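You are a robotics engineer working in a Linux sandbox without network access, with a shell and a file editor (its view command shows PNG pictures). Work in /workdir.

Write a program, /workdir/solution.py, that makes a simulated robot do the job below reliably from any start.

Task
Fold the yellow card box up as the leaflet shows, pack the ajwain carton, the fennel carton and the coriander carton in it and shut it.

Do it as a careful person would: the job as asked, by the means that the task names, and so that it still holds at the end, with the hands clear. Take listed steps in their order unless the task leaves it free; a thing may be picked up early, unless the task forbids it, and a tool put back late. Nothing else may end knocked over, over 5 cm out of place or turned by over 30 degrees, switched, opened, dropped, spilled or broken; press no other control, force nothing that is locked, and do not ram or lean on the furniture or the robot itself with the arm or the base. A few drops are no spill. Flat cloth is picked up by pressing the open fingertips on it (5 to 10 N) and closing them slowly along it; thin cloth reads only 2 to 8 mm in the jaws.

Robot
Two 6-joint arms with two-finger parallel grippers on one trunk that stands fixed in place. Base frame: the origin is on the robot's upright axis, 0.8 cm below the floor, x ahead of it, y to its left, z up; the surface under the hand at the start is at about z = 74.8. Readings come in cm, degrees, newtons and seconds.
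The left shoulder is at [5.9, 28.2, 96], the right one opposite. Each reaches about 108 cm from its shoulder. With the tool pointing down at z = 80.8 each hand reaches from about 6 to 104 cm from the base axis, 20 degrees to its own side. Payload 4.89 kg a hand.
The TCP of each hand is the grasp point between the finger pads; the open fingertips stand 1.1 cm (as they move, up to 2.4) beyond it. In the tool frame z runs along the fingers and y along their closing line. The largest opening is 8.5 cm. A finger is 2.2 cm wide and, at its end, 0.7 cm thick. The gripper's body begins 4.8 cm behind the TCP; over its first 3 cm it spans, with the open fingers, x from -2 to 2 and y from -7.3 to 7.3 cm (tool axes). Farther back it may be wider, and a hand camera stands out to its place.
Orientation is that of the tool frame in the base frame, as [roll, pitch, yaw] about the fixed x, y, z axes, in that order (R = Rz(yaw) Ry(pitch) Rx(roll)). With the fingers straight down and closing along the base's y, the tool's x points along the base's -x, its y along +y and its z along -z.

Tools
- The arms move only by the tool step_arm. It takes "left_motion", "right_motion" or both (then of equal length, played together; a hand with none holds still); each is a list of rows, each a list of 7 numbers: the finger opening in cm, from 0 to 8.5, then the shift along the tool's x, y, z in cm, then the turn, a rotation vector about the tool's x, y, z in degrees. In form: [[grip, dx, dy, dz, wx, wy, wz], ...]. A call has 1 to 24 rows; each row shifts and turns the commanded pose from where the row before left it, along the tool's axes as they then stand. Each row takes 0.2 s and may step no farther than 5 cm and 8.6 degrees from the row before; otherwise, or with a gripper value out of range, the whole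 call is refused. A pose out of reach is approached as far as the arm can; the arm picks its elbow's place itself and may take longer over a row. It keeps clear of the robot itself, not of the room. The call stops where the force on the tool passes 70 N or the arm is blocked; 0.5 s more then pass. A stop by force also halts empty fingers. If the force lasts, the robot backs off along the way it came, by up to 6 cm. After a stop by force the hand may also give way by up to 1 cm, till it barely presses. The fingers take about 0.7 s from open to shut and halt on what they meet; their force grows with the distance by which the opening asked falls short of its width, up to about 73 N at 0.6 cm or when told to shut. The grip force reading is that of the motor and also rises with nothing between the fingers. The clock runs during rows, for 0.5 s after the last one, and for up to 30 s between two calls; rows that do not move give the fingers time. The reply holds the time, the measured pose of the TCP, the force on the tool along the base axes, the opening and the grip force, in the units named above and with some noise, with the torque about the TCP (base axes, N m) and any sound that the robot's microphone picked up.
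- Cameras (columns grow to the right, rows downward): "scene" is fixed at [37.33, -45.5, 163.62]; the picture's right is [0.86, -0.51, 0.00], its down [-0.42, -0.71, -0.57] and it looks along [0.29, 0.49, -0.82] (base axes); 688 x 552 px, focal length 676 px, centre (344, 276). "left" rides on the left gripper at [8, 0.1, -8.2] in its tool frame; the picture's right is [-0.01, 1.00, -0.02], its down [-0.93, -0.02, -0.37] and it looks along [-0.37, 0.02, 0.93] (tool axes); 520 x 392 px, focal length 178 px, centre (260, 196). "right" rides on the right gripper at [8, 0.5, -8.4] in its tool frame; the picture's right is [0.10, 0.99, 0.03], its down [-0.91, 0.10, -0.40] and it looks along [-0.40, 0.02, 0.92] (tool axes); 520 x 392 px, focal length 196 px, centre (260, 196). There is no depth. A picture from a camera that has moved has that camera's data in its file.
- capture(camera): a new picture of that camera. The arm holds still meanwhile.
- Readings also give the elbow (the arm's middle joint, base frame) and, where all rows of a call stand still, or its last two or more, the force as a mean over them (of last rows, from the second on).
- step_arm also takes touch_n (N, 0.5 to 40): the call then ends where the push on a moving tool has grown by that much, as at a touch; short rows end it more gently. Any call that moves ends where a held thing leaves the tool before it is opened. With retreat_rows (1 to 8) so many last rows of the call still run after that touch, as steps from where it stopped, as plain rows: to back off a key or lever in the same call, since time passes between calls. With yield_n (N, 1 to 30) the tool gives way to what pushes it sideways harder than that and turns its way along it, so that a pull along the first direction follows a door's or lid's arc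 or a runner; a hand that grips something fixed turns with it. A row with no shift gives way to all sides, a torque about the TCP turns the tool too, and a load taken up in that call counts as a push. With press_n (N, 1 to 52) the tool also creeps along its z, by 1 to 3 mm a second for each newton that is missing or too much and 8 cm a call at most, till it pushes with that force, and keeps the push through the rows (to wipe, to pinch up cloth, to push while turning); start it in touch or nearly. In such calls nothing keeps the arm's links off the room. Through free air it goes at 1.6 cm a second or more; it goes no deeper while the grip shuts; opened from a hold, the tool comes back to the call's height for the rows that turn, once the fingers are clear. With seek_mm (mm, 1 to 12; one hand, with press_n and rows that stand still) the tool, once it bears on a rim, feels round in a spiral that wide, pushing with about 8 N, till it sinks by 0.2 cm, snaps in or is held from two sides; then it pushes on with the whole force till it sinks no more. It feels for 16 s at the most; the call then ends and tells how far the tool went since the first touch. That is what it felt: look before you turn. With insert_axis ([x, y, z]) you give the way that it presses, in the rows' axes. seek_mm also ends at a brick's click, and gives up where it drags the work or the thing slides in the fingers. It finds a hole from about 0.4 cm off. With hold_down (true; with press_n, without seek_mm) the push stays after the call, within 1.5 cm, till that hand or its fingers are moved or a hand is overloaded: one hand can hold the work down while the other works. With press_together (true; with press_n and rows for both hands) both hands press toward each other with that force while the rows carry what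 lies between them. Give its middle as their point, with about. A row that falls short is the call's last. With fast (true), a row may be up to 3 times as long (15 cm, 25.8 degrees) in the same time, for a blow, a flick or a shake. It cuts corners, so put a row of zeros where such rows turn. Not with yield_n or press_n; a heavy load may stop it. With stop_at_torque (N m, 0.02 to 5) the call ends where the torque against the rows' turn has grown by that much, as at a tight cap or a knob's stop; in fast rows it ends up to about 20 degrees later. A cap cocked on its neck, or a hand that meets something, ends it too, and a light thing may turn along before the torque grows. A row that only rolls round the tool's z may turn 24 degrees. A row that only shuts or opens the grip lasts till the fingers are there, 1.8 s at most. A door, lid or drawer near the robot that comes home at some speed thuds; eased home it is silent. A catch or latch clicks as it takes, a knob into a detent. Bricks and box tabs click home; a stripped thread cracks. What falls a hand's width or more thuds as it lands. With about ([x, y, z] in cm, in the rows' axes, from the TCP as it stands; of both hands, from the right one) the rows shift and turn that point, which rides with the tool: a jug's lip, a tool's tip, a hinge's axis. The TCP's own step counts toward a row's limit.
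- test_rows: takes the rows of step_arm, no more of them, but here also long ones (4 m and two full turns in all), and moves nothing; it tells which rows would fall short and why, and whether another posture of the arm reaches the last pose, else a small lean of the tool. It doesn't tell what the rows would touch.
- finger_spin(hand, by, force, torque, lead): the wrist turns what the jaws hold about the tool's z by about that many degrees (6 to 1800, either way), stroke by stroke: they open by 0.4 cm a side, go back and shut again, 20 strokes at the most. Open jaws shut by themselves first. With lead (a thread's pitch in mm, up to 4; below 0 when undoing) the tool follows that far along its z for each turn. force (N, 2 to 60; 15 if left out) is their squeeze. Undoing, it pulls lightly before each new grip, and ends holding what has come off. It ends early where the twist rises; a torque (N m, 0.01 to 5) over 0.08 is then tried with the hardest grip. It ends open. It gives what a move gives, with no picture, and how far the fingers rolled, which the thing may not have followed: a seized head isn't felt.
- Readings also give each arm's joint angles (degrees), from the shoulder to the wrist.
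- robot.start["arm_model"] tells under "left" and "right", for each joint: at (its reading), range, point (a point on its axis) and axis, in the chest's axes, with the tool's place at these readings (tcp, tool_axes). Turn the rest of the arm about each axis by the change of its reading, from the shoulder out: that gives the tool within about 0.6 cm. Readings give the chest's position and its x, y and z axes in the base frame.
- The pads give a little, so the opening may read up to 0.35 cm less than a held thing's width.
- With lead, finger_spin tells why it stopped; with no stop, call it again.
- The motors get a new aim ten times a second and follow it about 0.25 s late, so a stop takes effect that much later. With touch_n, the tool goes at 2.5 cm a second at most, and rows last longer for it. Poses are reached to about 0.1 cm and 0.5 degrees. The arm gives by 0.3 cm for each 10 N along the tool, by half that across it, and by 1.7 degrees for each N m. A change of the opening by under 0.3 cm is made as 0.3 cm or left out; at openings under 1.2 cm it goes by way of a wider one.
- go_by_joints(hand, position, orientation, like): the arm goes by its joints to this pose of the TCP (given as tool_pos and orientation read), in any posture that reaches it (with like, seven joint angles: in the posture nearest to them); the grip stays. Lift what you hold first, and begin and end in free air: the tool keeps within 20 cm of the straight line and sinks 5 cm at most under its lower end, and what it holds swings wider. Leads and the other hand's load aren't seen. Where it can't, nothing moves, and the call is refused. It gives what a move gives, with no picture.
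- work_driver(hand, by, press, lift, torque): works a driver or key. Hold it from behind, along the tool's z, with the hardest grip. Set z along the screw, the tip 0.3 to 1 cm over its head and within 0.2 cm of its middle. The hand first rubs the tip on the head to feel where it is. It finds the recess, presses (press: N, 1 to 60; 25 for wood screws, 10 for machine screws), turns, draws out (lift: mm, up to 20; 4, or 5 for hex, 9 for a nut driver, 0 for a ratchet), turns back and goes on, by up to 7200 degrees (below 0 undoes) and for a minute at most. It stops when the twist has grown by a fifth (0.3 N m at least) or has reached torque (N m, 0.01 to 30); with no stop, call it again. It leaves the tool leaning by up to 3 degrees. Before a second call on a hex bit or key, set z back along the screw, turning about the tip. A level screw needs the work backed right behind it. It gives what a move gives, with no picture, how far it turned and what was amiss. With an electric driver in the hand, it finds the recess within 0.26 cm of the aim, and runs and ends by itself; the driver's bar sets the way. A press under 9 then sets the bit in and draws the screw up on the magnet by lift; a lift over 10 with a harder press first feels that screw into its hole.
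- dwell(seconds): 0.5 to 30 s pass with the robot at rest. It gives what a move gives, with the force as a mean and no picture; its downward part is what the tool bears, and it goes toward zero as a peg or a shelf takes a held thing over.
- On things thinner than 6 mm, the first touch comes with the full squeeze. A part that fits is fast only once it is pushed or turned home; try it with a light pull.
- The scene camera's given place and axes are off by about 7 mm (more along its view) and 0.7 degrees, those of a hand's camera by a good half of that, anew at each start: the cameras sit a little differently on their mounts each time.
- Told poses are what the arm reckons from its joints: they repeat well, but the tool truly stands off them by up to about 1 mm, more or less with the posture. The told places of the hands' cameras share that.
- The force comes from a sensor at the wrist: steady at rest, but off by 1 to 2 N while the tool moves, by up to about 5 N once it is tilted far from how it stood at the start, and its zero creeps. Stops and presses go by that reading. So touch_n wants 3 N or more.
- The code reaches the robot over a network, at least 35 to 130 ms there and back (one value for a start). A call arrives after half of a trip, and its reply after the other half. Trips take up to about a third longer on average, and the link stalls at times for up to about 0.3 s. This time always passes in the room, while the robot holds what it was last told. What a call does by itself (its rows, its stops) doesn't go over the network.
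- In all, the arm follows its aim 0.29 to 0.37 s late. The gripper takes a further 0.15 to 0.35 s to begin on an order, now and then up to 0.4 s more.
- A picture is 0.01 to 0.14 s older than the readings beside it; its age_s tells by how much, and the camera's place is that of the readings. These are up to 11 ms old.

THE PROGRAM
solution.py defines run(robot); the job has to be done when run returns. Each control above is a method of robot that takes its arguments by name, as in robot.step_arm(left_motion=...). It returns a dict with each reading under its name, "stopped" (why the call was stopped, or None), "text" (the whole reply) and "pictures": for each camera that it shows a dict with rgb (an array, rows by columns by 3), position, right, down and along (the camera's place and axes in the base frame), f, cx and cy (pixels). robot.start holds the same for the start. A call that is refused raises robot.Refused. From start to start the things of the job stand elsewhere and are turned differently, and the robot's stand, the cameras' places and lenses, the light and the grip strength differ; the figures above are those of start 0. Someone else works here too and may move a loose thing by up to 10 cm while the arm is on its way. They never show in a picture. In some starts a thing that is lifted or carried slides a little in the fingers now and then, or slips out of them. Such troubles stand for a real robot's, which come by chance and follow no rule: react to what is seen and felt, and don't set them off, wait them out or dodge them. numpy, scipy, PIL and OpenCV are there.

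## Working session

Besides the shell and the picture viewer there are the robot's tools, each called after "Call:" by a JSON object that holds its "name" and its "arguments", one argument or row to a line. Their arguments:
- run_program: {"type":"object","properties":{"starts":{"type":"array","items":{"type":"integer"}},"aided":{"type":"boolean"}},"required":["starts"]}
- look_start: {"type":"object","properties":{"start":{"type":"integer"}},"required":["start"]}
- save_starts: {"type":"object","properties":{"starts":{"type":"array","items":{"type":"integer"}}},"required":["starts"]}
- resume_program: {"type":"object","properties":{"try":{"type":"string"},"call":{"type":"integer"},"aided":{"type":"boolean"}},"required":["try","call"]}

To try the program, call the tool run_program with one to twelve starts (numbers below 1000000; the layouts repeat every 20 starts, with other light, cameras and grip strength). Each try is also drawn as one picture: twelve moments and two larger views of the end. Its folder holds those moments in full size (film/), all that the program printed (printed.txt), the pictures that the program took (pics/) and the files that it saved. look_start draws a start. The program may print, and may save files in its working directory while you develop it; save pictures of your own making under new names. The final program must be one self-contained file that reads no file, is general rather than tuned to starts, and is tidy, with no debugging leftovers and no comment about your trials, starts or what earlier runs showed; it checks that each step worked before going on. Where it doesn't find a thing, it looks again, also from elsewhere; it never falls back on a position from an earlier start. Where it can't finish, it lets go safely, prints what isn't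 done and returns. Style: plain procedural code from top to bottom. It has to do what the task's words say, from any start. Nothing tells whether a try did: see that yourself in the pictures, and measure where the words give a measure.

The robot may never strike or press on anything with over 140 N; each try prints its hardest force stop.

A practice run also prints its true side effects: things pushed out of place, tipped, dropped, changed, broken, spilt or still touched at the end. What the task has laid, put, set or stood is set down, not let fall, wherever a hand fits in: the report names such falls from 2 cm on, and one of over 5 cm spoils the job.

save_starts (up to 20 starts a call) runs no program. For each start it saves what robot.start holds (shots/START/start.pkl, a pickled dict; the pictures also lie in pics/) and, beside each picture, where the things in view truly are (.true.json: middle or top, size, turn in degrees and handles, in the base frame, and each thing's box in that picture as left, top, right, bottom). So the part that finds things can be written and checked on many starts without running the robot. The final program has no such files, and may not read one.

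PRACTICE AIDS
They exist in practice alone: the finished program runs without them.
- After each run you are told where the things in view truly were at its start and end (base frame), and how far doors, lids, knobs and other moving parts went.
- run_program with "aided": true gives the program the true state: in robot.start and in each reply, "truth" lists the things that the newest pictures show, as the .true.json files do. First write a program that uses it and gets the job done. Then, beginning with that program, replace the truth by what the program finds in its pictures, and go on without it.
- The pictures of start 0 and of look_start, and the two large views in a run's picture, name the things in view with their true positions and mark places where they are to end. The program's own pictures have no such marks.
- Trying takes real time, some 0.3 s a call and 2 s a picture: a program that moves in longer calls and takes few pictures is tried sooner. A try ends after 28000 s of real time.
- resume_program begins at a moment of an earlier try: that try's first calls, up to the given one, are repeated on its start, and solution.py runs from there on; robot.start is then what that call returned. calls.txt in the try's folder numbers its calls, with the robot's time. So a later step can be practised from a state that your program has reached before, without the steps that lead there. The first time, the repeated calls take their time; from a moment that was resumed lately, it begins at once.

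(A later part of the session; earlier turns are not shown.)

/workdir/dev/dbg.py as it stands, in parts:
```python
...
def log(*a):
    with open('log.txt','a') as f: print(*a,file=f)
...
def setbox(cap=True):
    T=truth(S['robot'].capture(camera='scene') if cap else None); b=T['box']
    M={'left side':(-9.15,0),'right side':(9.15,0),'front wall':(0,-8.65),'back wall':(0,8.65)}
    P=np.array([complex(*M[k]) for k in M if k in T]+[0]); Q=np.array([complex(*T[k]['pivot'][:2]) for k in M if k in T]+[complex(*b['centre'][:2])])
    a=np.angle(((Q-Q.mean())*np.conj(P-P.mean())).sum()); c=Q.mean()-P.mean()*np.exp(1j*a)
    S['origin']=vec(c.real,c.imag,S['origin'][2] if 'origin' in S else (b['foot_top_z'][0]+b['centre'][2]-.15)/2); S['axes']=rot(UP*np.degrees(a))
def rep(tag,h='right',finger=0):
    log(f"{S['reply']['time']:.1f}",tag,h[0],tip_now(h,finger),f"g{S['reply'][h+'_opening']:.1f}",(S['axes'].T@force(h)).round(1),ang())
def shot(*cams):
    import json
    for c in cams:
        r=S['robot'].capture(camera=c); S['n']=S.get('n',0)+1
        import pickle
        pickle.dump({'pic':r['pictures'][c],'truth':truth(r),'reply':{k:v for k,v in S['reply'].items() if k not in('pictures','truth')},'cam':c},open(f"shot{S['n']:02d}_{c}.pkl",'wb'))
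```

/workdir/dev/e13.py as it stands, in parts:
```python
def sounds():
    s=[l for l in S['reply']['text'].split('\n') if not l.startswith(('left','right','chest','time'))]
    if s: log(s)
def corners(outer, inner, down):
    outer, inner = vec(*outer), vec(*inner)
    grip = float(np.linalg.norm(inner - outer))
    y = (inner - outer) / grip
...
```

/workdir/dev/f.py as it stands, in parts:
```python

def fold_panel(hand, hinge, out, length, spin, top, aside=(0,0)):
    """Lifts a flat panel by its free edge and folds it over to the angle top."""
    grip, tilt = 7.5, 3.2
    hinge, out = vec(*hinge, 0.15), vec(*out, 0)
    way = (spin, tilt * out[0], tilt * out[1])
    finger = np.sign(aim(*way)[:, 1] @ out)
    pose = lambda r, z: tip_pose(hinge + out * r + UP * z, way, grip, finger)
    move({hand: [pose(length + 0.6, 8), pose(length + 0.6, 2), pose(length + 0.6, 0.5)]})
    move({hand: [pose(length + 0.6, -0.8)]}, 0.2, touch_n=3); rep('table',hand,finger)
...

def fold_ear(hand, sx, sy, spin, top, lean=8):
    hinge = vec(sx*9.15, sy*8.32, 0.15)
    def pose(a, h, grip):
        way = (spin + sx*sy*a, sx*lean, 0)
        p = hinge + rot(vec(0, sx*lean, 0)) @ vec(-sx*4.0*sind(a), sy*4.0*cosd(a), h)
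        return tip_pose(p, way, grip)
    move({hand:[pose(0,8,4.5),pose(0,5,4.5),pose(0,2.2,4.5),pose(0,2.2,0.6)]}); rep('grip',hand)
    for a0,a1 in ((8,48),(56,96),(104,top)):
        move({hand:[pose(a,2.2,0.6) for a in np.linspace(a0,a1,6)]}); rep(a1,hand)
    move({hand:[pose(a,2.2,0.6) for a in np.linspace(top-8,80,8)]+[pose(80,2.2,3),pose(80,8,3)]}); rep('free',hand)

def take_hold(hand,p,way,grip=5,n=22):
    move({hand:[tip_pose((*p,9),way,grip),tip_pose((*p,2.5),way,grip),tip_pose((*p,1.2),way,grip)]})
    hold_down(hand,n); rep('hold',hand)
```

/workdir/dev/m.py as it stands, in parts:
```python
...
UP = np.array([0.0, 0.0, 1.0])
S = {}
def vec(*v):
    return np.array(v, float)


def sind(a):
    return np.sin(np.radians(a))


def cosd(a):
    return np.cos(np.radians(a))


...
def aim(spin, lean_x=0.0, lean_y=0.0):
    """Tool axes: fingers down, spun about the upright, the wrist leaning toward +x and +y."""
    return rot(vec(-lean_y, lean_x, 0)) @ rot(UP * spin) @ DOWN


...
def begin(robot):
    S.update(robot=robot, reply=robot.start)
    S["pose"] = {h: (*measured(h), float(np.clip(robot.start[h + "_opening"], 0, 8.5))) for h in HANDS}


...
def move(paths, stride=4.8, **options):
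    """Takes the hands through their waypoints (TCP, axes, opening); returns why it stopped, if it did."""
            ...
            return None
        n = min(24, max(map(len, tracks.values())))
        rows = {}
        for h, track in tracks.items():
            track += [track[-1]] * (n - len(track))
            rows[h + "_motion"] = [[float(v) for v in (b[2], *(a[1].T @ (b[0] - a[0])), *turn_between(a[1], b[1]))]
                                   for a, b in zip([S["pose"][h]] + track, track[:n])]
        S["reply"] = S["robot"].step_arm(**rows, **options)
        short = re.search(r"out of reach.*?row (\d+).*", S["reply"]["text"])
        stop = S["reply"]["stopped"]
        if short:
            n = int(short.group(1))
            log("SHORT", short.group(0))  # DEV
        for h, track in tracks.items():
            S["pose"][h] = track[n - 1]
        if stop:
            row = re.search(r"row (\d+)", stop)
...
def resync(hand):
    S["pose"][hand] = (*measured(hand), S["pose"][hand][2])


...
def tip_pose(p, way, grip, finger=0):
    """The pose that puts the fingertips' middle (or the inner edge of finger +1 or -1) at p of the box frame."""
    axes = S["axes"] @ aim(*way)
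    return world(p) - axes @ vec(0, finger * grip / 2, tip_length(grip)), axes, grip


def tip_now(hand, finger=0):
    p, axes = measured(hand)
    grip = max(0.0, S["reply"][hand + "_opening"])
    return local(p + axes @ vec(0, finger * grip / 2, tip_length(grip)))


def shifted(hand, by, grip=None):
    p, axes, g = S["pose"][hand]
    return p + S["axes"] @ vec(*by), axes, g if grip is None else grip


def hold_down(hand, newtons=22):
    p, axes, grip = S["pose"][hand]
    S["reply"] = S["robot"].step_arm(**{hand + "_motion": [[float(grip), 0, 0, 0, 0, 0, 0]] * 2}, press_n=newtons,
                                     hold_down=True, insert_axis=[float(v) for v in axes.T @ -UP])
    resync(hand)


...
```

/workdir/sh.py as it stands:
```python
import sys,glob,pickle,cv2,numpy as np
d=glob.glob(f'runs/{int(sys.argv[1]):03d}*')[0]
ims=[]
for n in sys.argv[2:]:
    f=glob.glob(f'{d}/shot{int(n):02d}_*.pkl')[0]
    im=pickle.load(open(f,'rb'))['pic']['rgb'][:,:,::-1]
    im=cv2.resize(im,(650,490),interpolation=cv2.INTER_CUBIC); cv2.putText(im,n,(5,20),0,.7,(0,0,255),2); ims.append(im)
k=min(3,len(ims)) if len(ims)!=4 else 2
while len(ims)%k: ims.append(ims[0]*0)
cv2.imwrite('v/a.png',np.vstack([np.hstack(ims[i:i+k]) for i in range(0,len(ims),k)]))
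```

View /workdir/v/rect6.png

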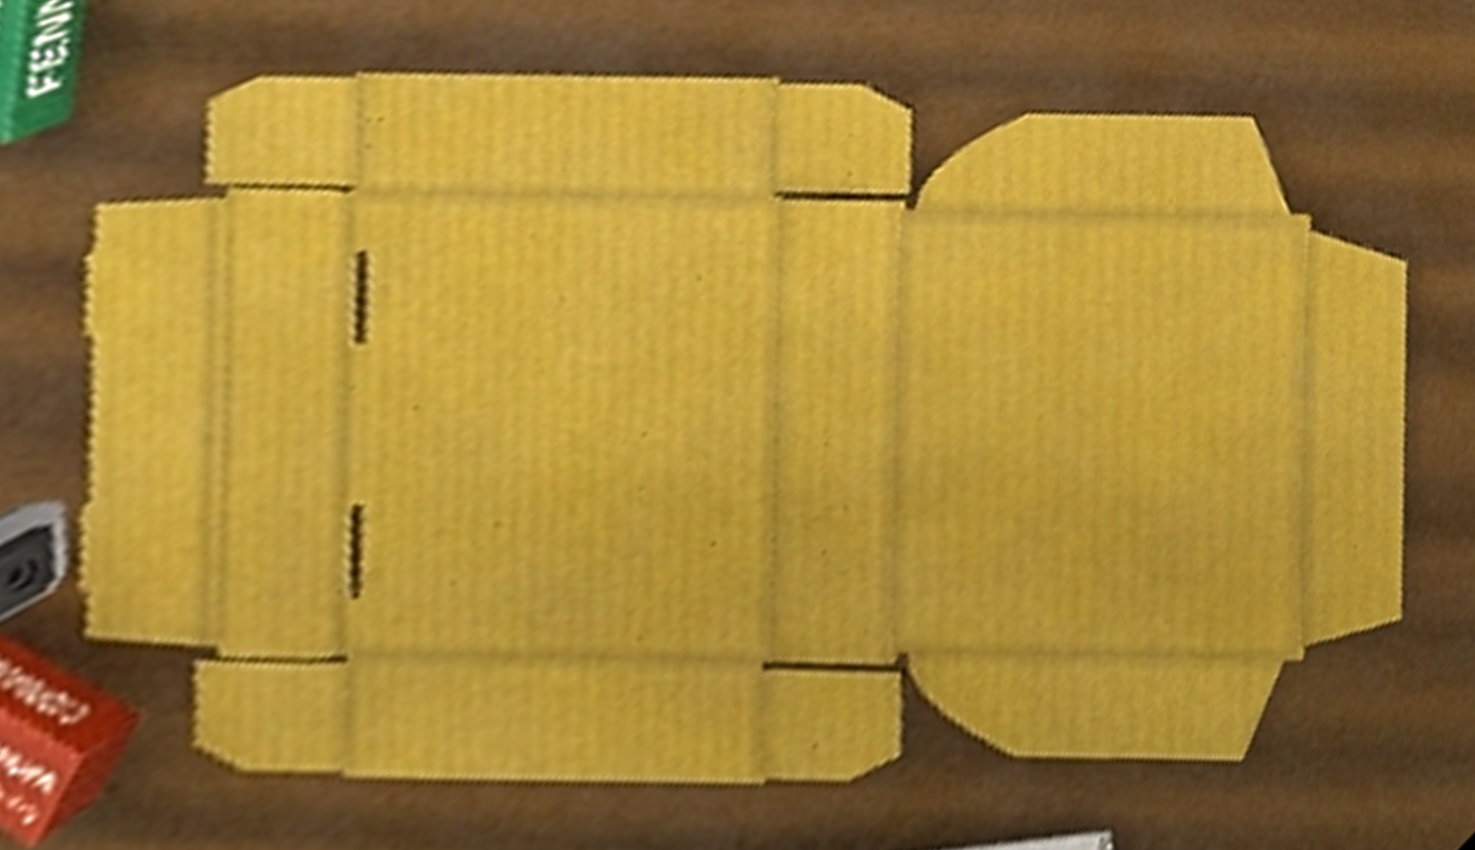

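```bash
cd /workdir && tail -4 runs/018*/calls.txt && python3 - <<'EOF'
s=open('dev/m.py').read()
s=s.replace('''        short = re.search''','''        sounds()  # DEV
        short = re.search''')
open('dev/m.py','w').write(s)
open('dev/dbg.py','a').write('''
def sounds():
    s=[l for l in S['reply']['text'].split('\\n') if not l.startswith(('left_','right_','chest','time','stop','left joints','right joints'))]
    if s: log('TEXT',s)
''')
f=open('dev/f.py').read()
a=f.index('def fold_panel'); b=f.index('def fold_ear')
f=f[:a]+'''def edge_lift(hand, hinge, out, length, spin, angles, bite):
    grip, tilt = 7.5, 3.2
    way = (spin, tilt * out[0], tilt * out[1])
    finger = np.sign(aim(*way)[:, 1] @ out)
    pose = lambda r, z: tip_pose(hinge + out * r + UP * z, way, grip, finger)
    move({hand: [pose(length + 0.6, 8), pose(length + 0.6, 2), pose(length + 0.6, 0.5)]})
    move({hand: [pose(length + 0.6, -0.8)]}, 0.2, touch_n=3); rep('table',hand,finger)
    z = tip_now(hand, finger)[2] - 0.15
    move({hand: [pose(length, z-0.05), pose(length - bite, z-0.08)]}, 0.3); rep('edge',hand,finger)
    r = (tip_now(hand, finger) - hinge) @ out - bite
    move({hand: [pose(r * cosd(a), z + r * sind(a)) for a in angles]}); rep('lift',hand,finger)

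def fold_panel(hand, hinge, out, length, spin, top, aside=(0,0), wait=3):
    hinge, out = vec(*hinge, 0.15), vec(*out, 0)
    edge_lift(hand, hinge, out, length, spin, (0, 4, 10, 18, 27, 36, 45, 54, 62), .75)
    way_out = [shifted(hand, out*.8+UP), shifted(hand, out*2.3+UP)]
    hinge += vec(*aside, 0) + 0.15 * out
    grip, tilt = 4.0, 12
    way = (spin, tilt * out[0], tilt * out[1])
    finger = np.sign(aim(*way)[:, 1] @ out)
    pose = lambda r, z: tip_pose(hinge + out * r + UP * z, way, grip, finger)
    way_out += [pose(length+1.2, 3.6), pose(length+1.2, 2.8), pose(length+.9, 1.8), pose(length+.7, 0.6), pose(length+.2, 0.6)]
    arc = []
    for a in [*np.arange(28, top - 5, 10), top]:
        by_edge = vec(length * cosd(a) - 0.3, length * sind(a) - 1.2)
        by_face = (length - 1.1) * vec(cosd(a), sind(a)) + 0.15 * vec(sind(a), -cosd(a))
        arc.append(pose(*(by_edge if a < 85 else by_face)))
    move({hand: way_out + arc[:3]}); rep('45',hand,finger)
    move({hand: arc[3:]}); rep('top',hand,finger)
    S['reply']=S['robot'].dwell(seconds=wait)
    back = [pose((length - 0.9) * cosd(a), (length - 0.9) * sind(a) + 0.15) for a in (top - 20, top - 40, top - 60)]
    move({hand: back + [pose(1.8, length), pose(1.8, 8)]}); rep('free',hand,finger)

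'''+f[b:]
open('dev/f.py','w').write(f)
EOF
cat > dev/e14.py <<'EOF'
def run(robot):
    begin(robot); setbox()
    S['pose']['left']=(*S['pose']['left'][:2],0.)
    way=(90,0,-10)
    move({'right':[tip_pose((0,-8.3,9),way,0),tip_pose((0,-7.8,6),way,0)]})
    for z in (5.2,4.9,4.6,4.3,4.0):
        move({'right':[tip_pose((0,-7.8,z),way,0)]}); rep(z)
    move({'right':[tip_pose((0,-7.8,9),way,0)]}); rep('off')
    take_hold('right',(0,5),(90,0,-20),5,42)
    resync('left')
    move({'left':[shifted('left',(0,0,0),4),shifted('left',(0,2,8),4),tip_pose((0,30,12),(0,0,0),7.5)]})
    shot('left','right','scene'); setbox()
    hand='left'
    edge_lift(hand,vec(0,8.65,.15),vec(0,1,0),25.15,0,(0,1,2,4,7,11,16,22,28,35),.4)
    po=lambda y,z,t=25,g=5.5: tip_pose((0,y,z),(0,0,t),g,1)
    move({hand:[po(33,13),po(36,8),po(36,2)]}); rep('re',hand,1)
    for part in ((10,18,26,34),(42,50,58,66),(74,82,90),(98,),(104,)):
        move({hand:[po(8.65+25.15*cosd(a)-.9,25.15*sind(a)-1.5) for a in part]}); rep(part[-1],hand,1)
    shot('left','right','scene')
    move({hand:[po(8.65+25.15*cosd(a)-.9,25.15*sind(a)-1.5) for a in (95,85,75,65,55,45)]+[po(32,17),po(32,26)]}); rep('free',hand,1)
    shot('left','right','scene')
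EOF
./mk e14
```

```text
123 226.9 s step_arm
124 226.9 s capture
125 227.0 s capture
126 227.1 s capture
```

Call:
{"name": "resume_program", "arguments": {
  "try": "018_start0",
  "call": 123,
  "aided": true
}}

```text
start 0: the program ran to its end; ended at 263 s after 32 calls; force stops 0; side effects: seed box is still touched; picture: runs/019_start0/film.png
truly, at the start (base frame, cm): yellow card box middle [68.0, 10.9, 74.9], turned -12.0 degrees; ajwain carton middle [63.7, -15.2, 75.9], turned 126.0 degrees; yellow card box inside top [68.0, 11.0, 75.1], turned -12.0 degrees; fennel carton middle [72.9, -29.4, 75.9], turned 29.0 degrees; coriander carton middle [61.8, -26.1, 75.9], turned -106.0 degrees; yellow card box lid middle [72.5, 32.0, 74.9], turned to 0.0 degrees (shut 90.0, open 0.0); yellow card box back wall middle [70.3, 21.7, 74.9], turned to -0.0 degrees (shut 90.0, open 0.0); yellow card box left lid wing middle [62.2, 34.5, 74.9], turned to 0.0 degrees (shut 90.0, open 0.0); yellow card box left back ear middle [59.0, 24.1, 74.9], turned to 0.0 degrees (shut 90.0, open 0.0); yellow card box lid flap middle [74.6, 41.9, 74.9], turned to 0.0 degrees (shut 90.0, open 0.0); yellow card box right lid wing middle [82.9, 30.1, 74.9], turned to 0.0 degrees (shut 90.0, open 0.0); yellow card box right back ear middle [81.6, 19.2, 74.9], turned to 0.0 degrees (shut 90.0, open 0.0); yellow card box left side middle [56.7, 13.3, 74.9], turned to 0.0 degrees (shut 90.0, open 0.0); yellow card box right side middle [79.3, 8.5, 74.9], turned to 0.0 degrees (shut 90.0, open 0.0); yellow card box front wall middle [65.7, 0.0, 74.9], turned to -0.0 degrees (shut 90.0, open 0.0); yellow card box left front ear middle [54.3, 2.3, 74.9],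 turned to -0.0 degrees (shut 90.0, open 0.0)
truly, at the end (base frame, cm): yellow card box middle [68.5, 11.1, 74.9], turned -12.0 degrees; ajwain carton middle [63.7, -15.2, 75.9], turned 126.0 degrees; yellow card box inside top [68.6, 11.3, 75.1], turned -12.0 degrees; fennel carton middle [72.9, -29.4, 75.9], turned 29.0 degrees; coriander carton middle [61.8, -26.1, 75.9], turned -106.0 degrees; yellow card box back wall middle [70.9, 21.9, 74.9], turned to 0.1 degrees (shut 90.0, open 0.0); yellow card box right back ear middle [77.0, 18.8, 77.4], turned to 69.7 degrees (shut 90.0, open 0.0); yellow card box left back ear middle [64.0, 21.6, 77.4], turned to 69.2 degrees (shut 90.0, open 0.0); yellow card box right side middle [77.5, 9.2, 77.3], turned to 88.9 degrees (shut 90.0, open 0.0); yellow card box left side middle [59.5, 13.0, 77.3], turned to 88.8 degrees (shut 90.0, open 0.0); yellow card box inner wall middle [66.9, 3.3, 77.5], turned to 97.3 degrees (shut 90.0, open 0.0); yellow card box wall top middle [66.8, 2.9, 79.8], turned to 81.8 degrees (shut 90.0, open 0.0); yellow card box lid middle [73.1, 32.2, 75.5], turned to 4.2 degrees (shut 90.0, open 0.0); yellow card box right lid wing middle [83.5, 30.3, 75.6], turned to 0.1 degrees (shut 90.0, open 0.0); yellow card box left lid wing middle [62.8, 34.8, 75.6], turned to 0.0 degrees (shut 90.0, open 0.0); yellow card box lid flap middle [75.2, 42.1, 76.3], turned to 0.9 degrees (shut 90.0, open 0.0)
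truly, parts that move: yellow card box lid turns from 90 (shut) to 0 (open) degrees: 0 at the start, 0 to 4.2 on the way, 4.2 at the end; yellow card box back wall turns from 90 (shut) to 0 (open) degrees: -0 at the start, -0 to 0.1 on the way, 0.1 at the end; yellow card box left lid wing turns from 90 (shut) to 0 (open) degrees: 0 at the start, 0 to 0 on the way, 0 at the end; yellow card box left back ear turns from 90 (shut) to 0 (open) degrees: 0 at the start, 0 to 69.2 on the way, 69.2 at the end; yellow card box lid flap turns from 90 (shut) to 0 (open) degrees: 0 at the start, 0 to 0.9 on the way, 0.9 at the end; yellow card box right lid wing turns from 90 (shut) to 0 (open) degrees: 0 at the start, 0 to 0.1 on the way, 0.1 at the end; yellow card box right back ear turns from 90 (shut) to 0 (open) degrees: 0 at the start, 0 to 69.8 on the way, 69.7 at the end; yellow card box left side turns from 90 (shut) to 0 (open) degrees: 0 at the start, 0 to 90.1 on the way, 88.8 at the end
```

```bash
cd /workdir && ./lg; python3 sh.py 19 1 2 5 6 8 9
```

```text
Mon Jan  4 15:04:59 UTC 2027
/workdir/runs/019_start0
230.9 5.2 r [ 0.06 -7.85  5.27] g0.0 [0.3 0.9 2.6] fw=90 iw=99 lbe=69 lfe=90 ls=89 rbe=70 rfe=90 rs=90 wt=80 | [0.  0.  0.1] -12
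TEXT ['heard: click, click']
231.8 4.9 r [ 0.06 -7.8   5.26] g0.0 [-1.1 -0.7  8.3] fw=90 iw=99 lbe=69 lfe=90 ls=89 rbe=70 rfe=90 rs=90 wt=80 | [0.  0.  0.1] -12
232.7 4.6 r [ 0.04 -7.76  5.24] g0.0 [-1.6 -0.4 13.8] fw=90 iw=99 lbe=69 lfe=91 ls=89 rbe=70 rfe=90 rs=90 wt=80 | [0.  0.  0.1] -12
233.6 4.3 r [ 0.04 -7.73  5.23] g0.0 [-5.1 -0.9 20.2] fw=90 iw=99 lbe=69 lfe=91 ls=89 rbe=70 rfe=90 rs=90 wt=80 | [0.  0.  0.1] -12
234.5 4.0 r [ 0.05 -7.73  5.22] g0.0 [-6.5 -2.  26.5] fw=90 iw=98 lbe=69 lfe=91 ls=89 rbe=70 rfe=90 rs=90 wt=82 | [0.  0.  0.1] -12
235.6 off r [ 0.05 -7.81  8.99] g0.0 [ 0.9  1.5 -0.4] fw=90 iw=97 lbe=69 lfe=90 ls=89 rbe=70 rfe=90 rs=90 wt=82 | [0.  0.  0.1] -12
238.7 hold r [0.12 4.98 0.67] g5.0 [-1.9 -0.3  8.8] fw=90 iw=97 lbe=69 lfe=90 ls=89 rbe=70 rfe=90 rs=90 wt=82 | [0.1 0.2 0.1] -12
247.9 table l [-0.16 34.32  0.02] g7.5 [ 0.1 -1.   0.8] lbe=69 ls=89 rbe=70 rs=90 wt=82 | [-0.  -0.   0.1] -12
249.4 edge l [ 0.03 33.71  0.05] g7.6 [1.  6.4 0.8] lbe=69 ls=89 rbe=70 rs=90 wt=82 | [-0.  -0.   0.1] -12
252.1 lift l [ 0.03 28.83 14.17] g7.5 [-0.2 -0.  -0.3] lbe=69 ls=89 l=4 rbe=70 rs=89 wt=82 | [-0.  -0.   0.1] -12
254.2 re l [-0.02 35.95  2.02] g5.5 [ 1.  -0.3 -0.2] lbe=69 ls=89 l=4 rbe=70 rs=89 wt=82 | [-0.  -0.   0.1] -12
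255.7 34 l [ 0.02 28.6  12.53] g5.5 [ 1.3 -0.1 -1. ] lbe=69 ls=89 l=4 rbe=70 rs=89 wt=82 | [-0.  -0.   0.1] -12
257.2 66 l [ 0.1  17.93 21.46] g5.5 [ 1.1  0.2 -0.7] lbe=69 ls=89 l=4 rbe=70 rs=89 wt=82 | [-0.  -0.   0.1] -12
258.4 90 l [ 0.14  7.76 23.64] g5.5 [ 1.   0.5 -0.3] lbe=69 ls=89 l=4 rbe=70 rs=89 wt=82 | [-0.  -0.   0.1] -12
TEXT ['left hand out of reach, approached as far as the arm can: row 1 (row 1: the arm would meet the other arm; short by 0.7 cm and 0.0 degrees)']
SHORT out of reach, approached as far as the arm can: row 1 (row 1: the arm would meet the other arm; short by 0.7 cm and 0.0 degrees)
259.3 98 l [ 0.16  4.93 23.48] g5.5 [ 1.4  0.6 -0.8] lbe=69 ls=89 l=4 rbe=70 rs=89 wt=82 | [-0.  -0.   0.1] -12
TEXT ['left hand out of reach, approached as far as the arm can: row 1 (row 1: the arm would meet the other arm; short by 2.6 cm and 0.0 degrees)']
SHORT out of reach, approached as far as the arm can: row 1 (row 1: the arm would meet the other arm; short by 2.6 cm and 0.0 degrees)
260.2 104 l [ 0.17  4.96 23.44] g5.5 [ 1.1  0.3 -0.6] lbe=69 ls=89 l=4 rbe=70 rs=89 wt=82 | [-0.  -0.   0.1] -12
263.2 free l [ 0.07 35.3  26.54] g5.5 [ 0.8  0.4 -0.8] iw=97 lbe=69 ls=89 l=4 rbe=70 rs=89 wt=82 | [-0.  -0.   0.1] -12
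```

View /workdir/v/a.png

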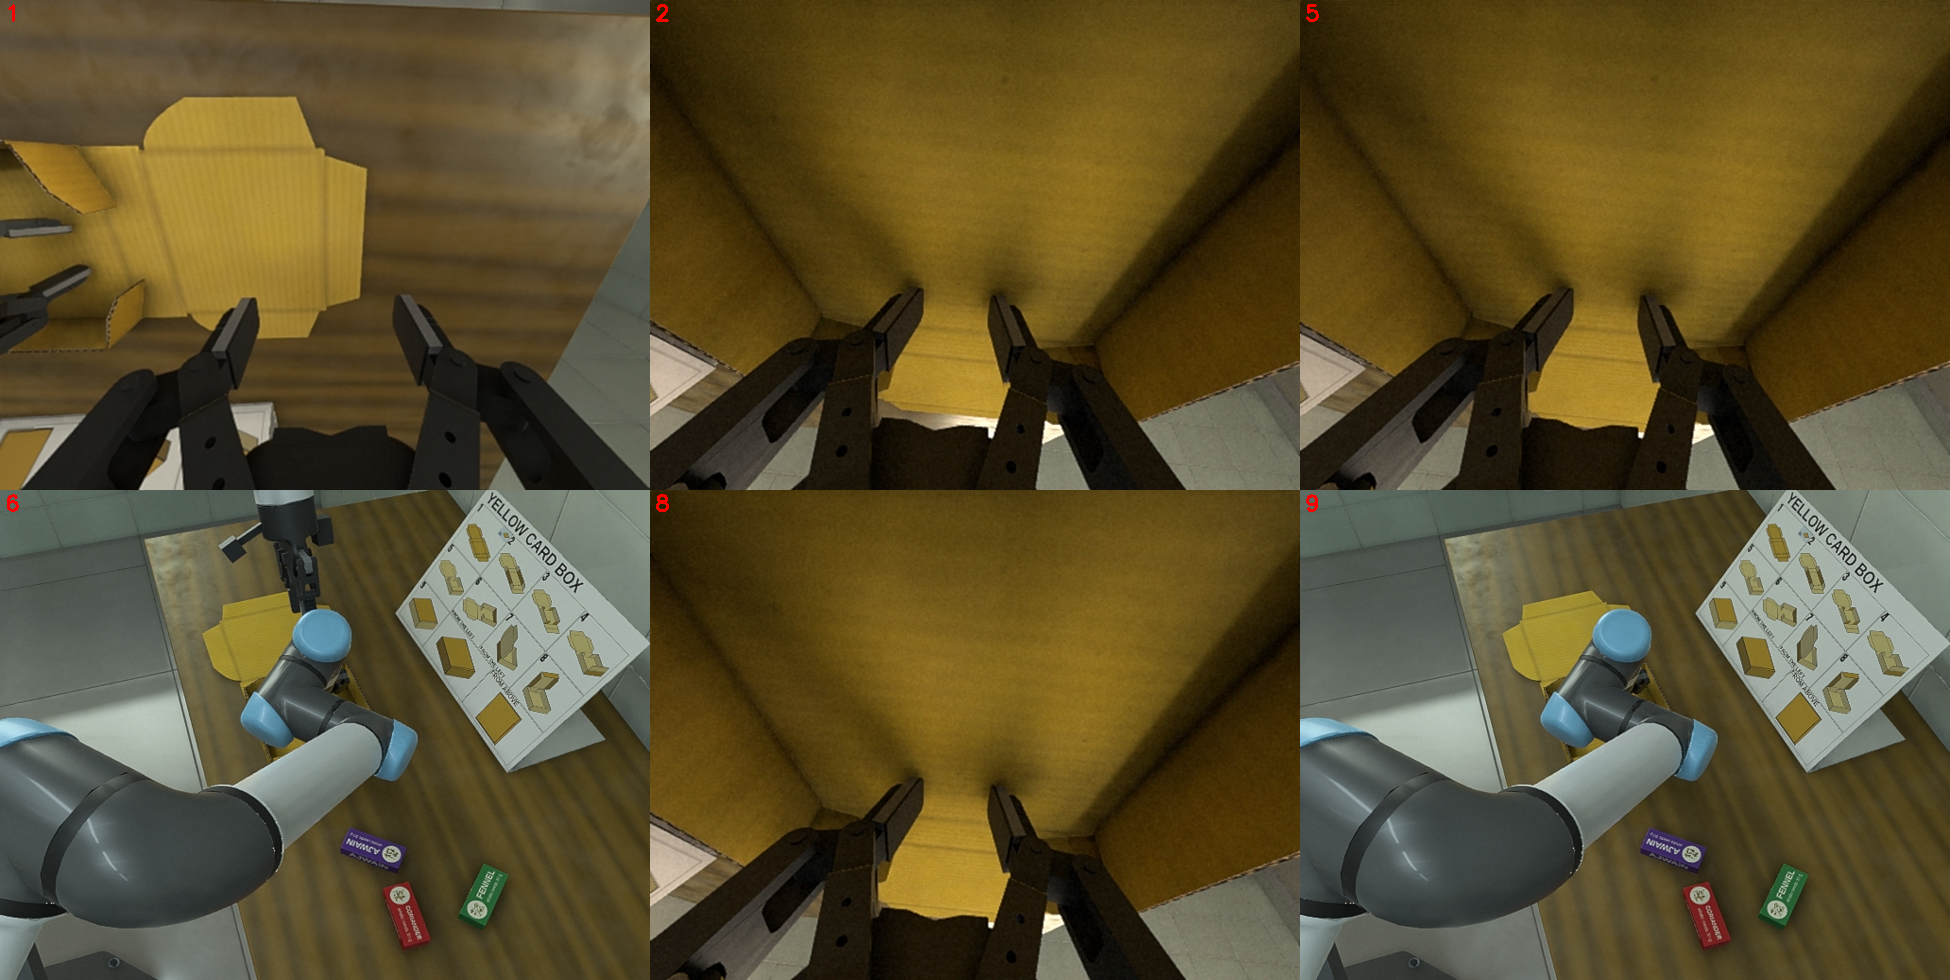

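```bash
cd /workdir && python3 - <<'EOF'
e=open('dev/e14.py').read()
e=e.replace("way=(90,0,-10)","way=(0,0,0)").replace("-7.8","-8.0").replace("(5.2,4.9,4.6,4.3,4.0)","(4.8,4.2)")
e=e.replace("    take_hold('right',(0,5),(90,0,-20),5,42)\n","    move({'right':[tip_pose((0,-8.3,9),way,4),tip_pose((0,-8.3,1.8),way,4),tip_pose((0,-8.3,1.8),way,.5)]}); hold_down('right',15); rep('held')\n")
e=e.replace("(0,1,2,4,7,11,16,22,28,35),.4)","(0,1,2,3,4,5.5,7,11,16,22,28,35),.4)")
open('dev/e14.py','w').write(e)
f=open('dev/f.py').read()
f=f.replace("    move({hand: [pose(r * cosd(a), z + r * sind(a)) for a in angles]}); rep('lift',hand,finger)\n","    for part in ([[a] for a in angles] if length>20 else [angles]):\n        move({hand: [pose(r * cosd(a), z + r * sind(a)) for a in part]}); rep('lift',hand,finger)\n")
open('dev/f.py','w').write(f)
EOF
./mk e14
```

```text
(no output)
```

Call:
{"name": "resume_program", "arguments": {
  "try": "018_start0",
  "call": 123,
  "aided": true
}}

```text
start 0: the program ran to its end; ended at 267 s after 40 calls; force stops 0; side effects: seed box front is still touched; seed box inner is still touched; picture: runs/020_start0/film.png
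truly, at the start (base frame, cm): yellow card box middle [68.0, 10.9, 74.9], turned -12.0 degrees; ajwain carton middle [63.7, -15.2, 75.9], turned 126.0 degrees; yellow card box inside top [68.0, 11.0, 75.1], turned -12.0 degrees; fennel carton middle [72.9, -29.4, 75.9], turned 29.0 degrees; coriander carton middle [61.8, -26.1, 75.9], turned -106.0 degrees; yellow card box lid middle [72.5, 32.0, 74.9], turned to 0.0 degrees (shut 90.0, open 0.0); yellow card box back wall middle [70.3, 21.7, 74.9], turned to -0.0 degrees (shut 90.0, open 0.0); yellow card box left lid wing middle [62.2, 34.5, 74.9], turned to 0.0 degrees (shut 90.0, open 0.0); yellow card box left back ear middle [59.0, 24.1, 74.9], turned to 0.0 degrees (shut 90.0, open 0.0); yellow card box lid flap middle [74.6, 41.9, 74.9], turned to 0.0 degrees (shut 90.0, open 0.0); yellow card box right lid wing middle [82.9, 30.1, 74.9], turned to 0.0 degrees (shut 90.0, open 0.0); yellow card box right back ear middle [81.6, 19.2, 74.9], turned to 0.0 degrees (shut 90.0, open 0.0); yellow card box left side middle [56.7, 13.3, 74.9], turned to 0.0 degrees (shut 90.0, open 0.0); yellow card box right side middle [79.3, 8.5, 74.9], turned to 0.0 degrees (shut 90.0, open 0.0); yellow card box front wall middle [65.7, 0.0, 74.9], turned to -0.0 degrees (shut 90.0, open 0.0); yellow card box left front ear middle [54.3, 2.3, 74.9], turned to -0.0 degrees (shut 90.0, open 0.0)
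truly, at the end (base frame, cm): yellow card box middle [68.5, 11.0, 74.9], turned -12.0 degrees; ajwain carton middle [63.7, -15.2, 75.9], turned 126.0 degrees; yellow card box inside top [68.5, 11.2, 75.1], turned -12.0 degrees; fennel carton middle [72.9, -29.4, 75.9], turned 29.0 degrees; coriander carton middle [61.8, -26.1, 75.9], turned -106.0 degrees; yellow card box wall top middle [66.8, 2.9, 79.8], turned to 85.9 degrees (shut 90.0, open 0.0); yellow card box inner wall middle [66.8, 3.2, 77.4], turned to 94.7 degrees (shut 90.0, open 0.0); yellow card box front wall middle [66.7, 2.5, 77.3], turned to 90.0 degrees (shut 90.0, open 0.0); yellow card box left front ear middle [60.6, 4.1, 77.4], turned to 89.6 degrees (shut 90.0, open 0.0); yellow card box right side middle [77.5, 9.1, 77.4], turned to 89.2 degrees (shut 90.0, open 0.0); yellow card box left side middle [59.5, 12.9, 77.4], turned to 89.1 degrees (shut 90.0, open 0.0); yellow card box right back ear middle [76.9, 18.7, 77.4], turned to 69.8 degrees (shut 90.0, open 0.0); yellow card box left back ear middle [63.9, 21.4, 77.4], turned to 69.2 degrees (shut 90.0, open 0.0); yellow card box back wall middle [70.8, 21.8, 74.9], turned to -0.2 degrees (shut 90.0, open 0.0); yellow card box lid flap middle [75.0, 42.0, 76.1], turned to 0.9 degrees (shut 90.0, open 0.0); yellow card box lid middle [72.9, 32.2, 75.5], turned to 3.8 degrees (shut 90.0, open 0.0)
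truly, parts that move: yellow card box lid turns from 90 (shut) to 0 (open) degrees: 0 at the start, 0 to 22.2 on the way, 3.8 at the end; yellow card box back wall turns from 90 (shut) to 0 (open) degrees: -0 at the start, -0.2 to -0 on the way, -0.2 at the end; yellow card box left lid wing turns from 90 (shut) to 0 (open) degrees: 0 at the start, 0 to 0 on the way, 0 at the end; yellow card box left back ear turns from 90 (shut) to 0 (open) degrees: 0 at the start, 0 to 69.2 on the way, 69.2 at the end; yellow card box lid flap turns from 90 (shut) to 0 (open) degrees: 0 at the start, 0 to 3 on the way, 0.9 at the end; yellow card box right lid wing turns from 90 (shut) to 0 (open) degrees: 0 at the start, 0 to 0 on the way, 0 at the end; yellow card box right back ear turns from 90 (shut) to 0 (open) degrees: 0 at the start, 0 to 69.8 on the way, 69.8 at the end; yellow card box left side turns from 90 (shut) to 0 (open) degrees: 0 at the start, 0 to 89.1 on the way, 89.1 at the end
```

```bash
cd /workdir && ./lg
```

```text
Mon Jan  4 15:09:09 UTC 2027
/workdir/runs/020_start0
TEXT ['heard: click, click']
229.6 4.8 r [ 0.04 -7.99  5.2 ] g0.0 [-1.5 -0.4  6.1] fw=90 iw=98 lbe=69 lfe=90 ls=89 rbe=70 rs=90 wt=81 | [0.  0.  0.1] -12
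230.5 4.2 r [ 0.03 -7.87  5.11] g0.0 [-6.  -0.2 17.6] fw=90 iw=94 lbe=69 lfe=91 ls=89 rbe=70 rs=90 wt=85 | [0.  0.  0.1] -12
231.5 off r [ 0.05 -7.97  9.01] g0.0 [-0.1  0.4 -0.9] fw=89 iw=93 lbe=69 lfe=90 ls=89 rbe=70 rs=90 wt=86 | [ 0.  -0.1  0.1] -12
234.8 held r [ 0.05 -8.32  1.74] g1.0 [-2.1 -1.9 13.4] fw=90 iw=95 lbe=69 lfe=90 ls=89 rbe=70 rs=90 wt=86 | [0.  0.  0.1] -12
242.3 table l [-0.03 34.35  0.04] g7.5 [ 0.4 -0.  -0.3] fw=90 iw=95 lfe=90 ls=89 rbe=70 rs=90 wt=86 | [0.  0.  0.1] -12
243.8 edge l [ 0.04 33.72  0.06] g7.6 [0.1 6.  0.7] fw=90 iw=95 lfe=90 ls=89 rbe=70 rs=90 wt=86 | [0.  0.  0.1] -12
244.7 lift l [ 0.02 33.69  0.11] g7.6 [0.4 9.5 0. ] fw=90 iw=95 lfe=90 ls=89 rbe=70 rs=90 wt=86 | [0.  0.  0.1] -12
245.6 lift l [ 0.   33.69  0.45] g7.6 [ 0.6  8.4 -0.3] fw=90 iw=95 lfe=90 ls=89 l=1 rbe=70 rs=90 wt=86 | [ 0.  -0.1  0.1] -12
246.5 lift l [ 0.01 33.63  0.93] g7.6 [0.3 9.1 0. ] fw=90 iw=95 lfe=90 ls=89 l=2 rbe=70 rs=90 wt=86 | [ 0.  -0.1  0.1] -12
247.4 lift l [-0.   33.63  1.34] g7.6 [ 0.5  6.5 -0.4] fw=90 iw=95 lfe=90 ls=89 l=2 rbe=70 rs=90 wt=86 | [ 0.  -0.1  0.1] -12
248.3 lift l [-0.02 33.57  1.82] g7.6 [0.8 7.7 0.2] fw=90 iw=95 lfe=90 ls=89 l=3 rbe=70 rs=90 wt=86 | [ 0.  -0.1  0.1] -12
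249.2 lift l [ 0.09 33.51  2.49] g7.6 [-0.1  7.9  0.3] fw=90 iw=95 lfe=90 ls=89 l=4 lf=1 rbe=70 rs=90 wt=86 | [ 0.  -0.1  0.1] -12
250.1 lift l [ 0.05 33.42  3.05] g7.6 [0.3 7.8 0.6] fw=90 iw=95 lfe=90 ls=89 l=5 lf=1 rbe=70 rs=90 wt=86 | [ 0.  -0.1  0.1] -12
251.0 lift l [ 0.05 33.12  4.79] g7.6 [0.4 6.9 1. ] fw=90 iw=95 lfe=90 ls=89 l=8 lf=2 rbe=70 rs=90 wt=86 | [ 0.  -0.1  0.1] -12
252.0 lift l [ 0.04 32.57  6.83] g7.5 [1.5 5.8 0.9] fw=90 iw=95 lfe=90 ls=89 l=11 lf=2 rbe=70 rs=90 wt=86 | [ 0.  -0.1  0.1] -12
252.9 lift l [ 0.04 31.67  9.26] g7.5 [0.7 3.5 0.5] fw=90 iw=95 lfe=90 ls=89 l=15 lf=3 rbe=70 rs=89 wt=86 | [ 0.  -0.1  0.1] -12
253.8 lift l [ 0.08 30.47 11.64] g7.5 [-0.5  1.8 -0.3] fw=90 iw=95 lfe=90 ls=89 l=22 lf=3 rbe=70 rs=89 wt=86 | [ 0.  -0.1  0.1] -12
254.7 lift l [-0.02 28.9  14.22] g7.5 [ 0.3 -0.3 -0.1] fw=90 iw=95 lfe=90 ls=89 l=4 rbe=70 rs=89 wt=86 | [ 0.  -0.1  0.1] -12
256.8 re l [ 0.03 36.04  2.02] g5.5 [1.2 0.2 0. ] fw=90 iw=95 lfe=90 ls=89 l=4 rbe=70 rs=89 wt=86 | [0.1 0.1 0.1] -12
258.3 34 l [ 0.06 28.61 12.59] g5.5 [ 1.   0.3 -0.5] fw=90 iw=95 lbe=69 lfe=90 ls=89 l=4 rbe=70 rs=89 wt=86 | [0.1 0.1 0.1] -12
260.7 66 l [ 0.11 18.05 21.4 ] g5.5 [ 1.1  0.3 -0.8] fw=90 iw=95 lbe=69 lfe=90 ls=89 l=4 rbe=70 rs=89 wt=86 | [0.1 0.1 0.1] -12
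262.0 90 l [ 0.05  7.83 23.66] g5.5 [ 0.9  0.4 -0.4] fw=90 iw=95 lbe=69 lfe=90 ls=89 l=4 rbe=70 rs=89 wt=86 | [0.1 0.1 0.1] -12
262.9 98 l [ 0.07  4.37 23.42] g5.5 [ 0.5  0.  -0.4] fw=90 iw=95 lbe=69 lfe=90 ls=89 l=4 rbe=70 rs=89 wt=86 | [0.1 0.1 0.1] -12
263.8 104 l [ 0.07  1.75 22.85] g5.5 [ 1.2  0.3 -0.3] fw=90 iw=95 lbe=69 lfe=90 ls=89 l=4 rbe=70 rs=89 wt=86 | [0.1 0.1 0.1] -12
266.6 free l [ 0.04 32.14 25.96] g5.5 [ 0.9  0.3 -0.6] fw=90 iw=95 lbe=69 lfe=90 ls=89 l=4 rbe=70 rs=89 wt=86 | [0.1 0.1 0.1] -12
```

```bash
cd /workdir
cat > dev/e15.py <<'EOF'
def run(robot):
    begin(robot); setbox()
    S['pose']['left']=(*S['pose']['left'][:2],0.)
    way=(0,0,0)
    move({'right':[tip_pose((0,-8.3,9),way,0),tip_pose((0,-8,6),way,0),tip_pose((0,-8,5),way,0),tip_pose((0,-8,3.9),way,0)]}); rep('press')
    move({'right':[tip_pose((0,-8,9),way,0)]}); rep('off')
    resync('left')
    move({'left':[shifted('left',(0,0,0),4),shifted('left',(0,2,8),4),tip_pose((-8,30,16),(-90,0,0),7.5)],'right':[tip_pose((0,-8,12),(90,0,-28),3.5)]})
    take_hold('right',(0,20.5),(90,0,-28),3.5,42)
    shot('scene','right','left'); setbox(False); rep('h')
    fold_panel('left',(-8.7,23.5),(-1,0),4.0,-90,142,(0,2.5))
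    move({'left':[tip_pose((0,30,9),(-90,0,0),4)]}); shot('left'); setbox(False)
    fold_panel('left',(8.7,23.5),(1,0),4.0,-90,142,(0,2.5))
    move({'left':[tip_pose((0,32,9),(0,0,0),4)]}); shot('left'); setbox(False)
    fold_panel('left',(0,29.78),(0,1),4.0,0,142,(0,0))
    move({'left':[tip_pose((0,35,14),(0,0,0),4)]})
    shot('scene','right','left'); rep('end')
EOF
./mk e15
```

```text
(no output)
```

Call:
{"name": "resume_program", "arguments": {
  "try": "018_start0",
  "call": 123,
  "aided": true
}}

```text
start 0: the program ran to its end; ended at 299 s after 41 calls; force stops 0; side effects: seed box lid is still touched; picture: runs/021_start0/film.png
truly, at the start (base frame, cm): yellow card box middle [68.0, 10.9, 74.9], turned -12.0 degrees; ajwain carton middle [63.7, -15.2, 75.9], turned 126.0 degrees; yellow card box inside top [68.0, 11.0, 75.1], turned -12.0 degrees; fennel carton middle [72.9, -29.4, 75.9], turned 29.0 degrees; coriander carton middle [61.8, -26.1, 75.9], turned -106.0 degrees; yellow card box lid middle [72.5, 32.0, 74.9], turned to 0.0 degrees (shut 90.0, open 0.0); yellow card box back wall middle [70.3, 21.7, 74.9], turned to -0.0 degrees (shut 90.0, open 0.0); yellow card box left lid wing middle [62.2, 34.5, 74.9], turned to 0.0 degrees (shut 90.0, open 0.0); yellow card box left back ear middle [59.0, 24.1, 74.9], turned to 0.0 degrees (shut 90.0, open 0.0); yellow card box lid flap middle [74.6, 41.9, 74.9], turned to 0.0 degrees (shut 90.0, open 0.0); yellow card box right lid wing middle [82.9, 30.1, 74.9], turned to 0.0 degrees (shut 90.0, open 0.0); yellow card box right back ear middle [81.6, 19.2, 74.9], turned to 0.0 degrees (shut 90.0, open 0.0); yellow card box left side middle [56.7, 13.3,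 74.9], turned to 0.0 degrees (shut 90.0, open 0.0); yellow card box right side middle [79.3, 8.5, 74.9], turned to 0.0 degrees (shut 90.0, open 0.0); yellow card box front wall middle [65.7, 0.0, 74.9], turned to -0.0 degrees (shut 90.0, open 0.0); yellow card box left front ear middle [54.3, 2.3, 74.9], turned to -0.0 degrees (shut 90.0, open 0.0)
truly, at the end (base frame, cm): yellow card box middle [68.5, 11.0, 74.9], turned -12.0 degrees; ajwain carton middle [63.7, -15.2, 75.9], turned 126.0 degrees; fennel carton middle [72.9, -29.4, 75.9], turned 29.0 degrees; coriander carton middle [61.8, -26.1, 75.9], turned -106.0 degrees; yellow card box lid middle [72.9, 32.2, 74.9], turned to 0.0 degrees (shut 90.0, open 0.0); yellow card box back wall middle [70.8, 21.9, 74.9], turned to -0.0 degrees (shut 90.0, open 0.0); yellow card box right lid wing middle [82.2, 30.6, 76.7], turned to 68.7 degrees (shut 90.0, open 0.0); yellow card box left lid wing middle [63.8, 34.4, 76.7], turned to 70.5 degrees (shut 90.0, open 0.0); yellow card box lid flap middle [74.7, 40.7, 76.8], turned to 75.2 degrees (shut 90.0, open 0.0); yellow card box right back ear middle [76.9, 18.8, 77.3], turned to 69.6 degrees (shut 90.0, open 0.0); yellow card box left back ear middle [63.9, 21.5, 77.4], turned to 69.2 degrees (shut 90.0, open 0.0); yellow card box right side middle [77.5, 9.2, 77.3], turned to 90.1 degrees (shut 90.0, open 0.0); yellow card box left side middle [59.5, 12.9, 77.3], turned to 89.2 degrees (shut 90.0, open 0.0); yellow card box wall top middle [66.8, 2.8, 79.7], turned to 89.8 degrees (shut 90.0, open 0.0); yellow card box front wall middle [66.8, 2.5, 77.3], turned to 89.4 degrees (shut 90.0, open 0.0); leaflet middle [103.4, 5.1, 88.0], turned -99.0 degrees
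truly, parts that move: yellow card box lid turns from 90 (shut) to 0 (open) degrees: 0 at the start, 0 to 0.1 on the way, 0 at the end; yellow card box back wall turns from 90 (shut) to 0 (open) degrees: -0 at the start, -0.1 to -0 on the way, -0 at the end; yellow card box left lid wing turns from 90 (shut) to 0 (open) degrees: 0 at the start, 0 to 125.3 on the way, 70.5 at the end; yellow card box left back ear turns from 90 (shut) to 0 (open) degrees: 0 at the start, 0 to 69.2 on the way, 69.2 at the end; yellow card box lid flap turns from 90 (shut) to 0 (open) degrees: 0 at the start, 0 to 133.7 on the way, 75.2 at the end; yellow card box right lid wing turns from 90 (shut) to 0 (open) degrees: 0 at the start, 0 to 122.4 on the way, 68.7 at the end; yellow card box right back ear turns from 90 (shut) to 0 (open) degrees: 0 at the start, 0 to 69.6 on the way, 69.6 at the end; yellow card box left side turns from 90 (shut) to 0 (open) degrees: 0 at the start, 0 to 89.2 on the way, 89.2 at the end
```

```bash
cd /workdir && ./lg
```

```text
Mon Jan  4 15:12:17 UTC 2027
/workdir/runs/021_start0
TEXT ['heard: click, click']
228.5 press r [ 0.07 -7.86  5.06] g0.0 [-5.  -1.5 22.2] fw=90 iw=90 lbe=69 lfe=90 ls=89 rbe=70 rs=90 wt=90 | [0.  0.  0.1] -12
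229.6 off r [ 0.09 -7.98  8.98] g0.0 [-0.3  1.  -1. ] fw=89 iw=89 lbe=69 lfe=90 ls=89 rbe=70 rs=90 wt=90 | [0.  0.  0.1] -12
237.1 hold r [ 0.21 20.52  0.81] g3.5 [0.4 1.5 8.3] iw=89 lbe=69 ls=89 rbe=70 rs=90 wt=90 | [-0.1  0.   0.1] -12
237.1 h r [ 0.31 20.46  0.81] g3.5 [0.4 1.5 8.3] iw=89 lbe=69 ls=89 rbe=70 rs=90 wt=90 | [-0.  -0.   0.1] -12
241.5 table l [-13.47  23.55   0.06] g7.6 [-0.9 -0.6  2.2] fw=89 iw=89 lbe=69 ls=89 rbe=70 rs=90 wt=90 | [-0.  -0.   0.1] -12
243.4 edge l [-12.39  23.54   0.07] g7.7 [-13.    2.7   1.3] fw=89 iw=89 lbe=69 ls=89 rbe=70 rs=90 wt=90 | [0.2 0.  0.1] -12
245.9 lift l [-10.54  23.56   3.15] g7.7 [-15.4   3.3  10.7] fw=89 iw=89 lbe=69 llw=52 ls=89 rbe=70 rs=90 wt=90 | [ 0.4 -0.1  0.1] -12
248.8 45 l [-11.36  26.     1.89] g4.0 [-4.2  1.1  0. ] fw=89 iw=89 lbe=69 llw=35 ls=89 rbe=70 rs=90 wt=90 | [ 0.4 -0.1  0.1] -12
251.3 top l [-6.62 26.01  2.38] g4.0 [-2.  -1.2  6. ] fw=89 iw=89 lbe=69 llw=125 ls=89 rbe=70 rs=90 wt=90 | [ 0.4 -0.1  0.1] -12
256.6 free l [-10.56  26.     8.17] g4.0 [ 0.3  0.2 -0.3] fw=89 iw=89 lbe=69 llw=70 ls=89 rbe=70 rs=90 wt=90 | [ 0.4 -0.1  0.1] -12
261.6 table l [13.43 23.56  0.06] g7.5 [-0.1 -0.2  1. ] fw=89 lbe=69 llw=70 ls=89 rbe=70 rs=90 wt=90 | [-0.  -0.   0.1] -12
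263.4 edge l [12.32 23.56  0.12] g7.6 [12.5  0.7  0.2] fw=89 lbe=69 llw=70 ls=89 rbe=70 rs=90 wt=90 | [-0.1  0.1  0.1] -12
265.9 lift l [10.58 23.61  3.18] g7.6 [11.8  1.8  6.7] fw=89 lbe=69 llw=70 ls=89 rbe=70 rlw=52 rs=90 wt=90 | [-0.3  0.1  0.1] -12
268.9 45 l [11.33 26.02  1.96] g4.0 [ 4.  -1.1 -0.8] fw=89 lbe=69 llw=70 ls=89 rbe=70 rlw=36 rs=90 wt=90 | [-0.3  0.1  0.1] -12
271.4 top l [ 6.8  26.04  2.41] g4.0 [ 2.3 -1.   6.1] fw=89 lbe=69 llw=70 ls=89 rbe=70 rlw=122 rs=90 wt=90 | [-0.3  0.1  0.1] -12
276.6 free l [10.63 26.01  8.14] g4.0 [-0.2 -1.2 -0.2] fw=89 lbe=69 llw=70 ls=89 rbe=70 rlw=69 rs=90 wt=90 | [-0.3  0.1  0.1] -12
282.7 table l [-0.09 34.4   0.06] g7.5 [ 0.7 -0.3  1.1] fw=89 lbe=69 llw=70 ls=89 rbe=70 rlw=69 rs=90 wt=90 | [-0.   0.   0.1] -12
284.6 edge l [ 0.04 33.69  0.16] g7.6 [ 0.3 14.9  0.1] fw=89 lbe=69 llw=70 ls=89 lf=2 rbe=70 rlw=69 rs=90 wt=90 | [-0.   0.   0.1] -12
287.1 lift l [ 0.05 31.77  3.41] g7.6 [-1.6 10.4  8.7] fw=89 lbe=69 llw=70 ls=89 lf=58 rbe=70 rlw=69 rs=90 wt=90 | [-0.  -0.1  0.1] -12
290.0 45 l [ 0.05 32.6   2.02] g4.1 [-0.2  5.4  1.4] fw=89 lbe=69 llw=70 ls=89 lf=42 rbe=70 rlw=69 rs=90 wt=90 | [-0.  -0.1  0.1] -12
292.5 top l [ 0.13 27.84  2.24] g4.0 [0.3 1.2 4.3] fw=89 lbe=69 llw=70 ls=89 lf=133 rbe=70 rlw=69 rs=90 wt=90 | [-0.  -0.1  0.1] -12
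297.8 free l [ 0.09 31.77  8.09] g4.0 [ 0.3  0.2 -0.1] fw=89 lbe=69 llw=70 ls=89 lf=75 rbe=70 rlw=69 rs=90 wt=90 | [-0.  -0.1  0.1] -12
298.9 end r [ 0.2  20.46  0.76] g3.6 [-0.9 -0.5 35.2] fw=89 lbe=69 llw=70 ls=89 lf=75 rbe=70 rlw=69 rs=90 wt=90 | [-0.  -0.1  0.1] -12
```

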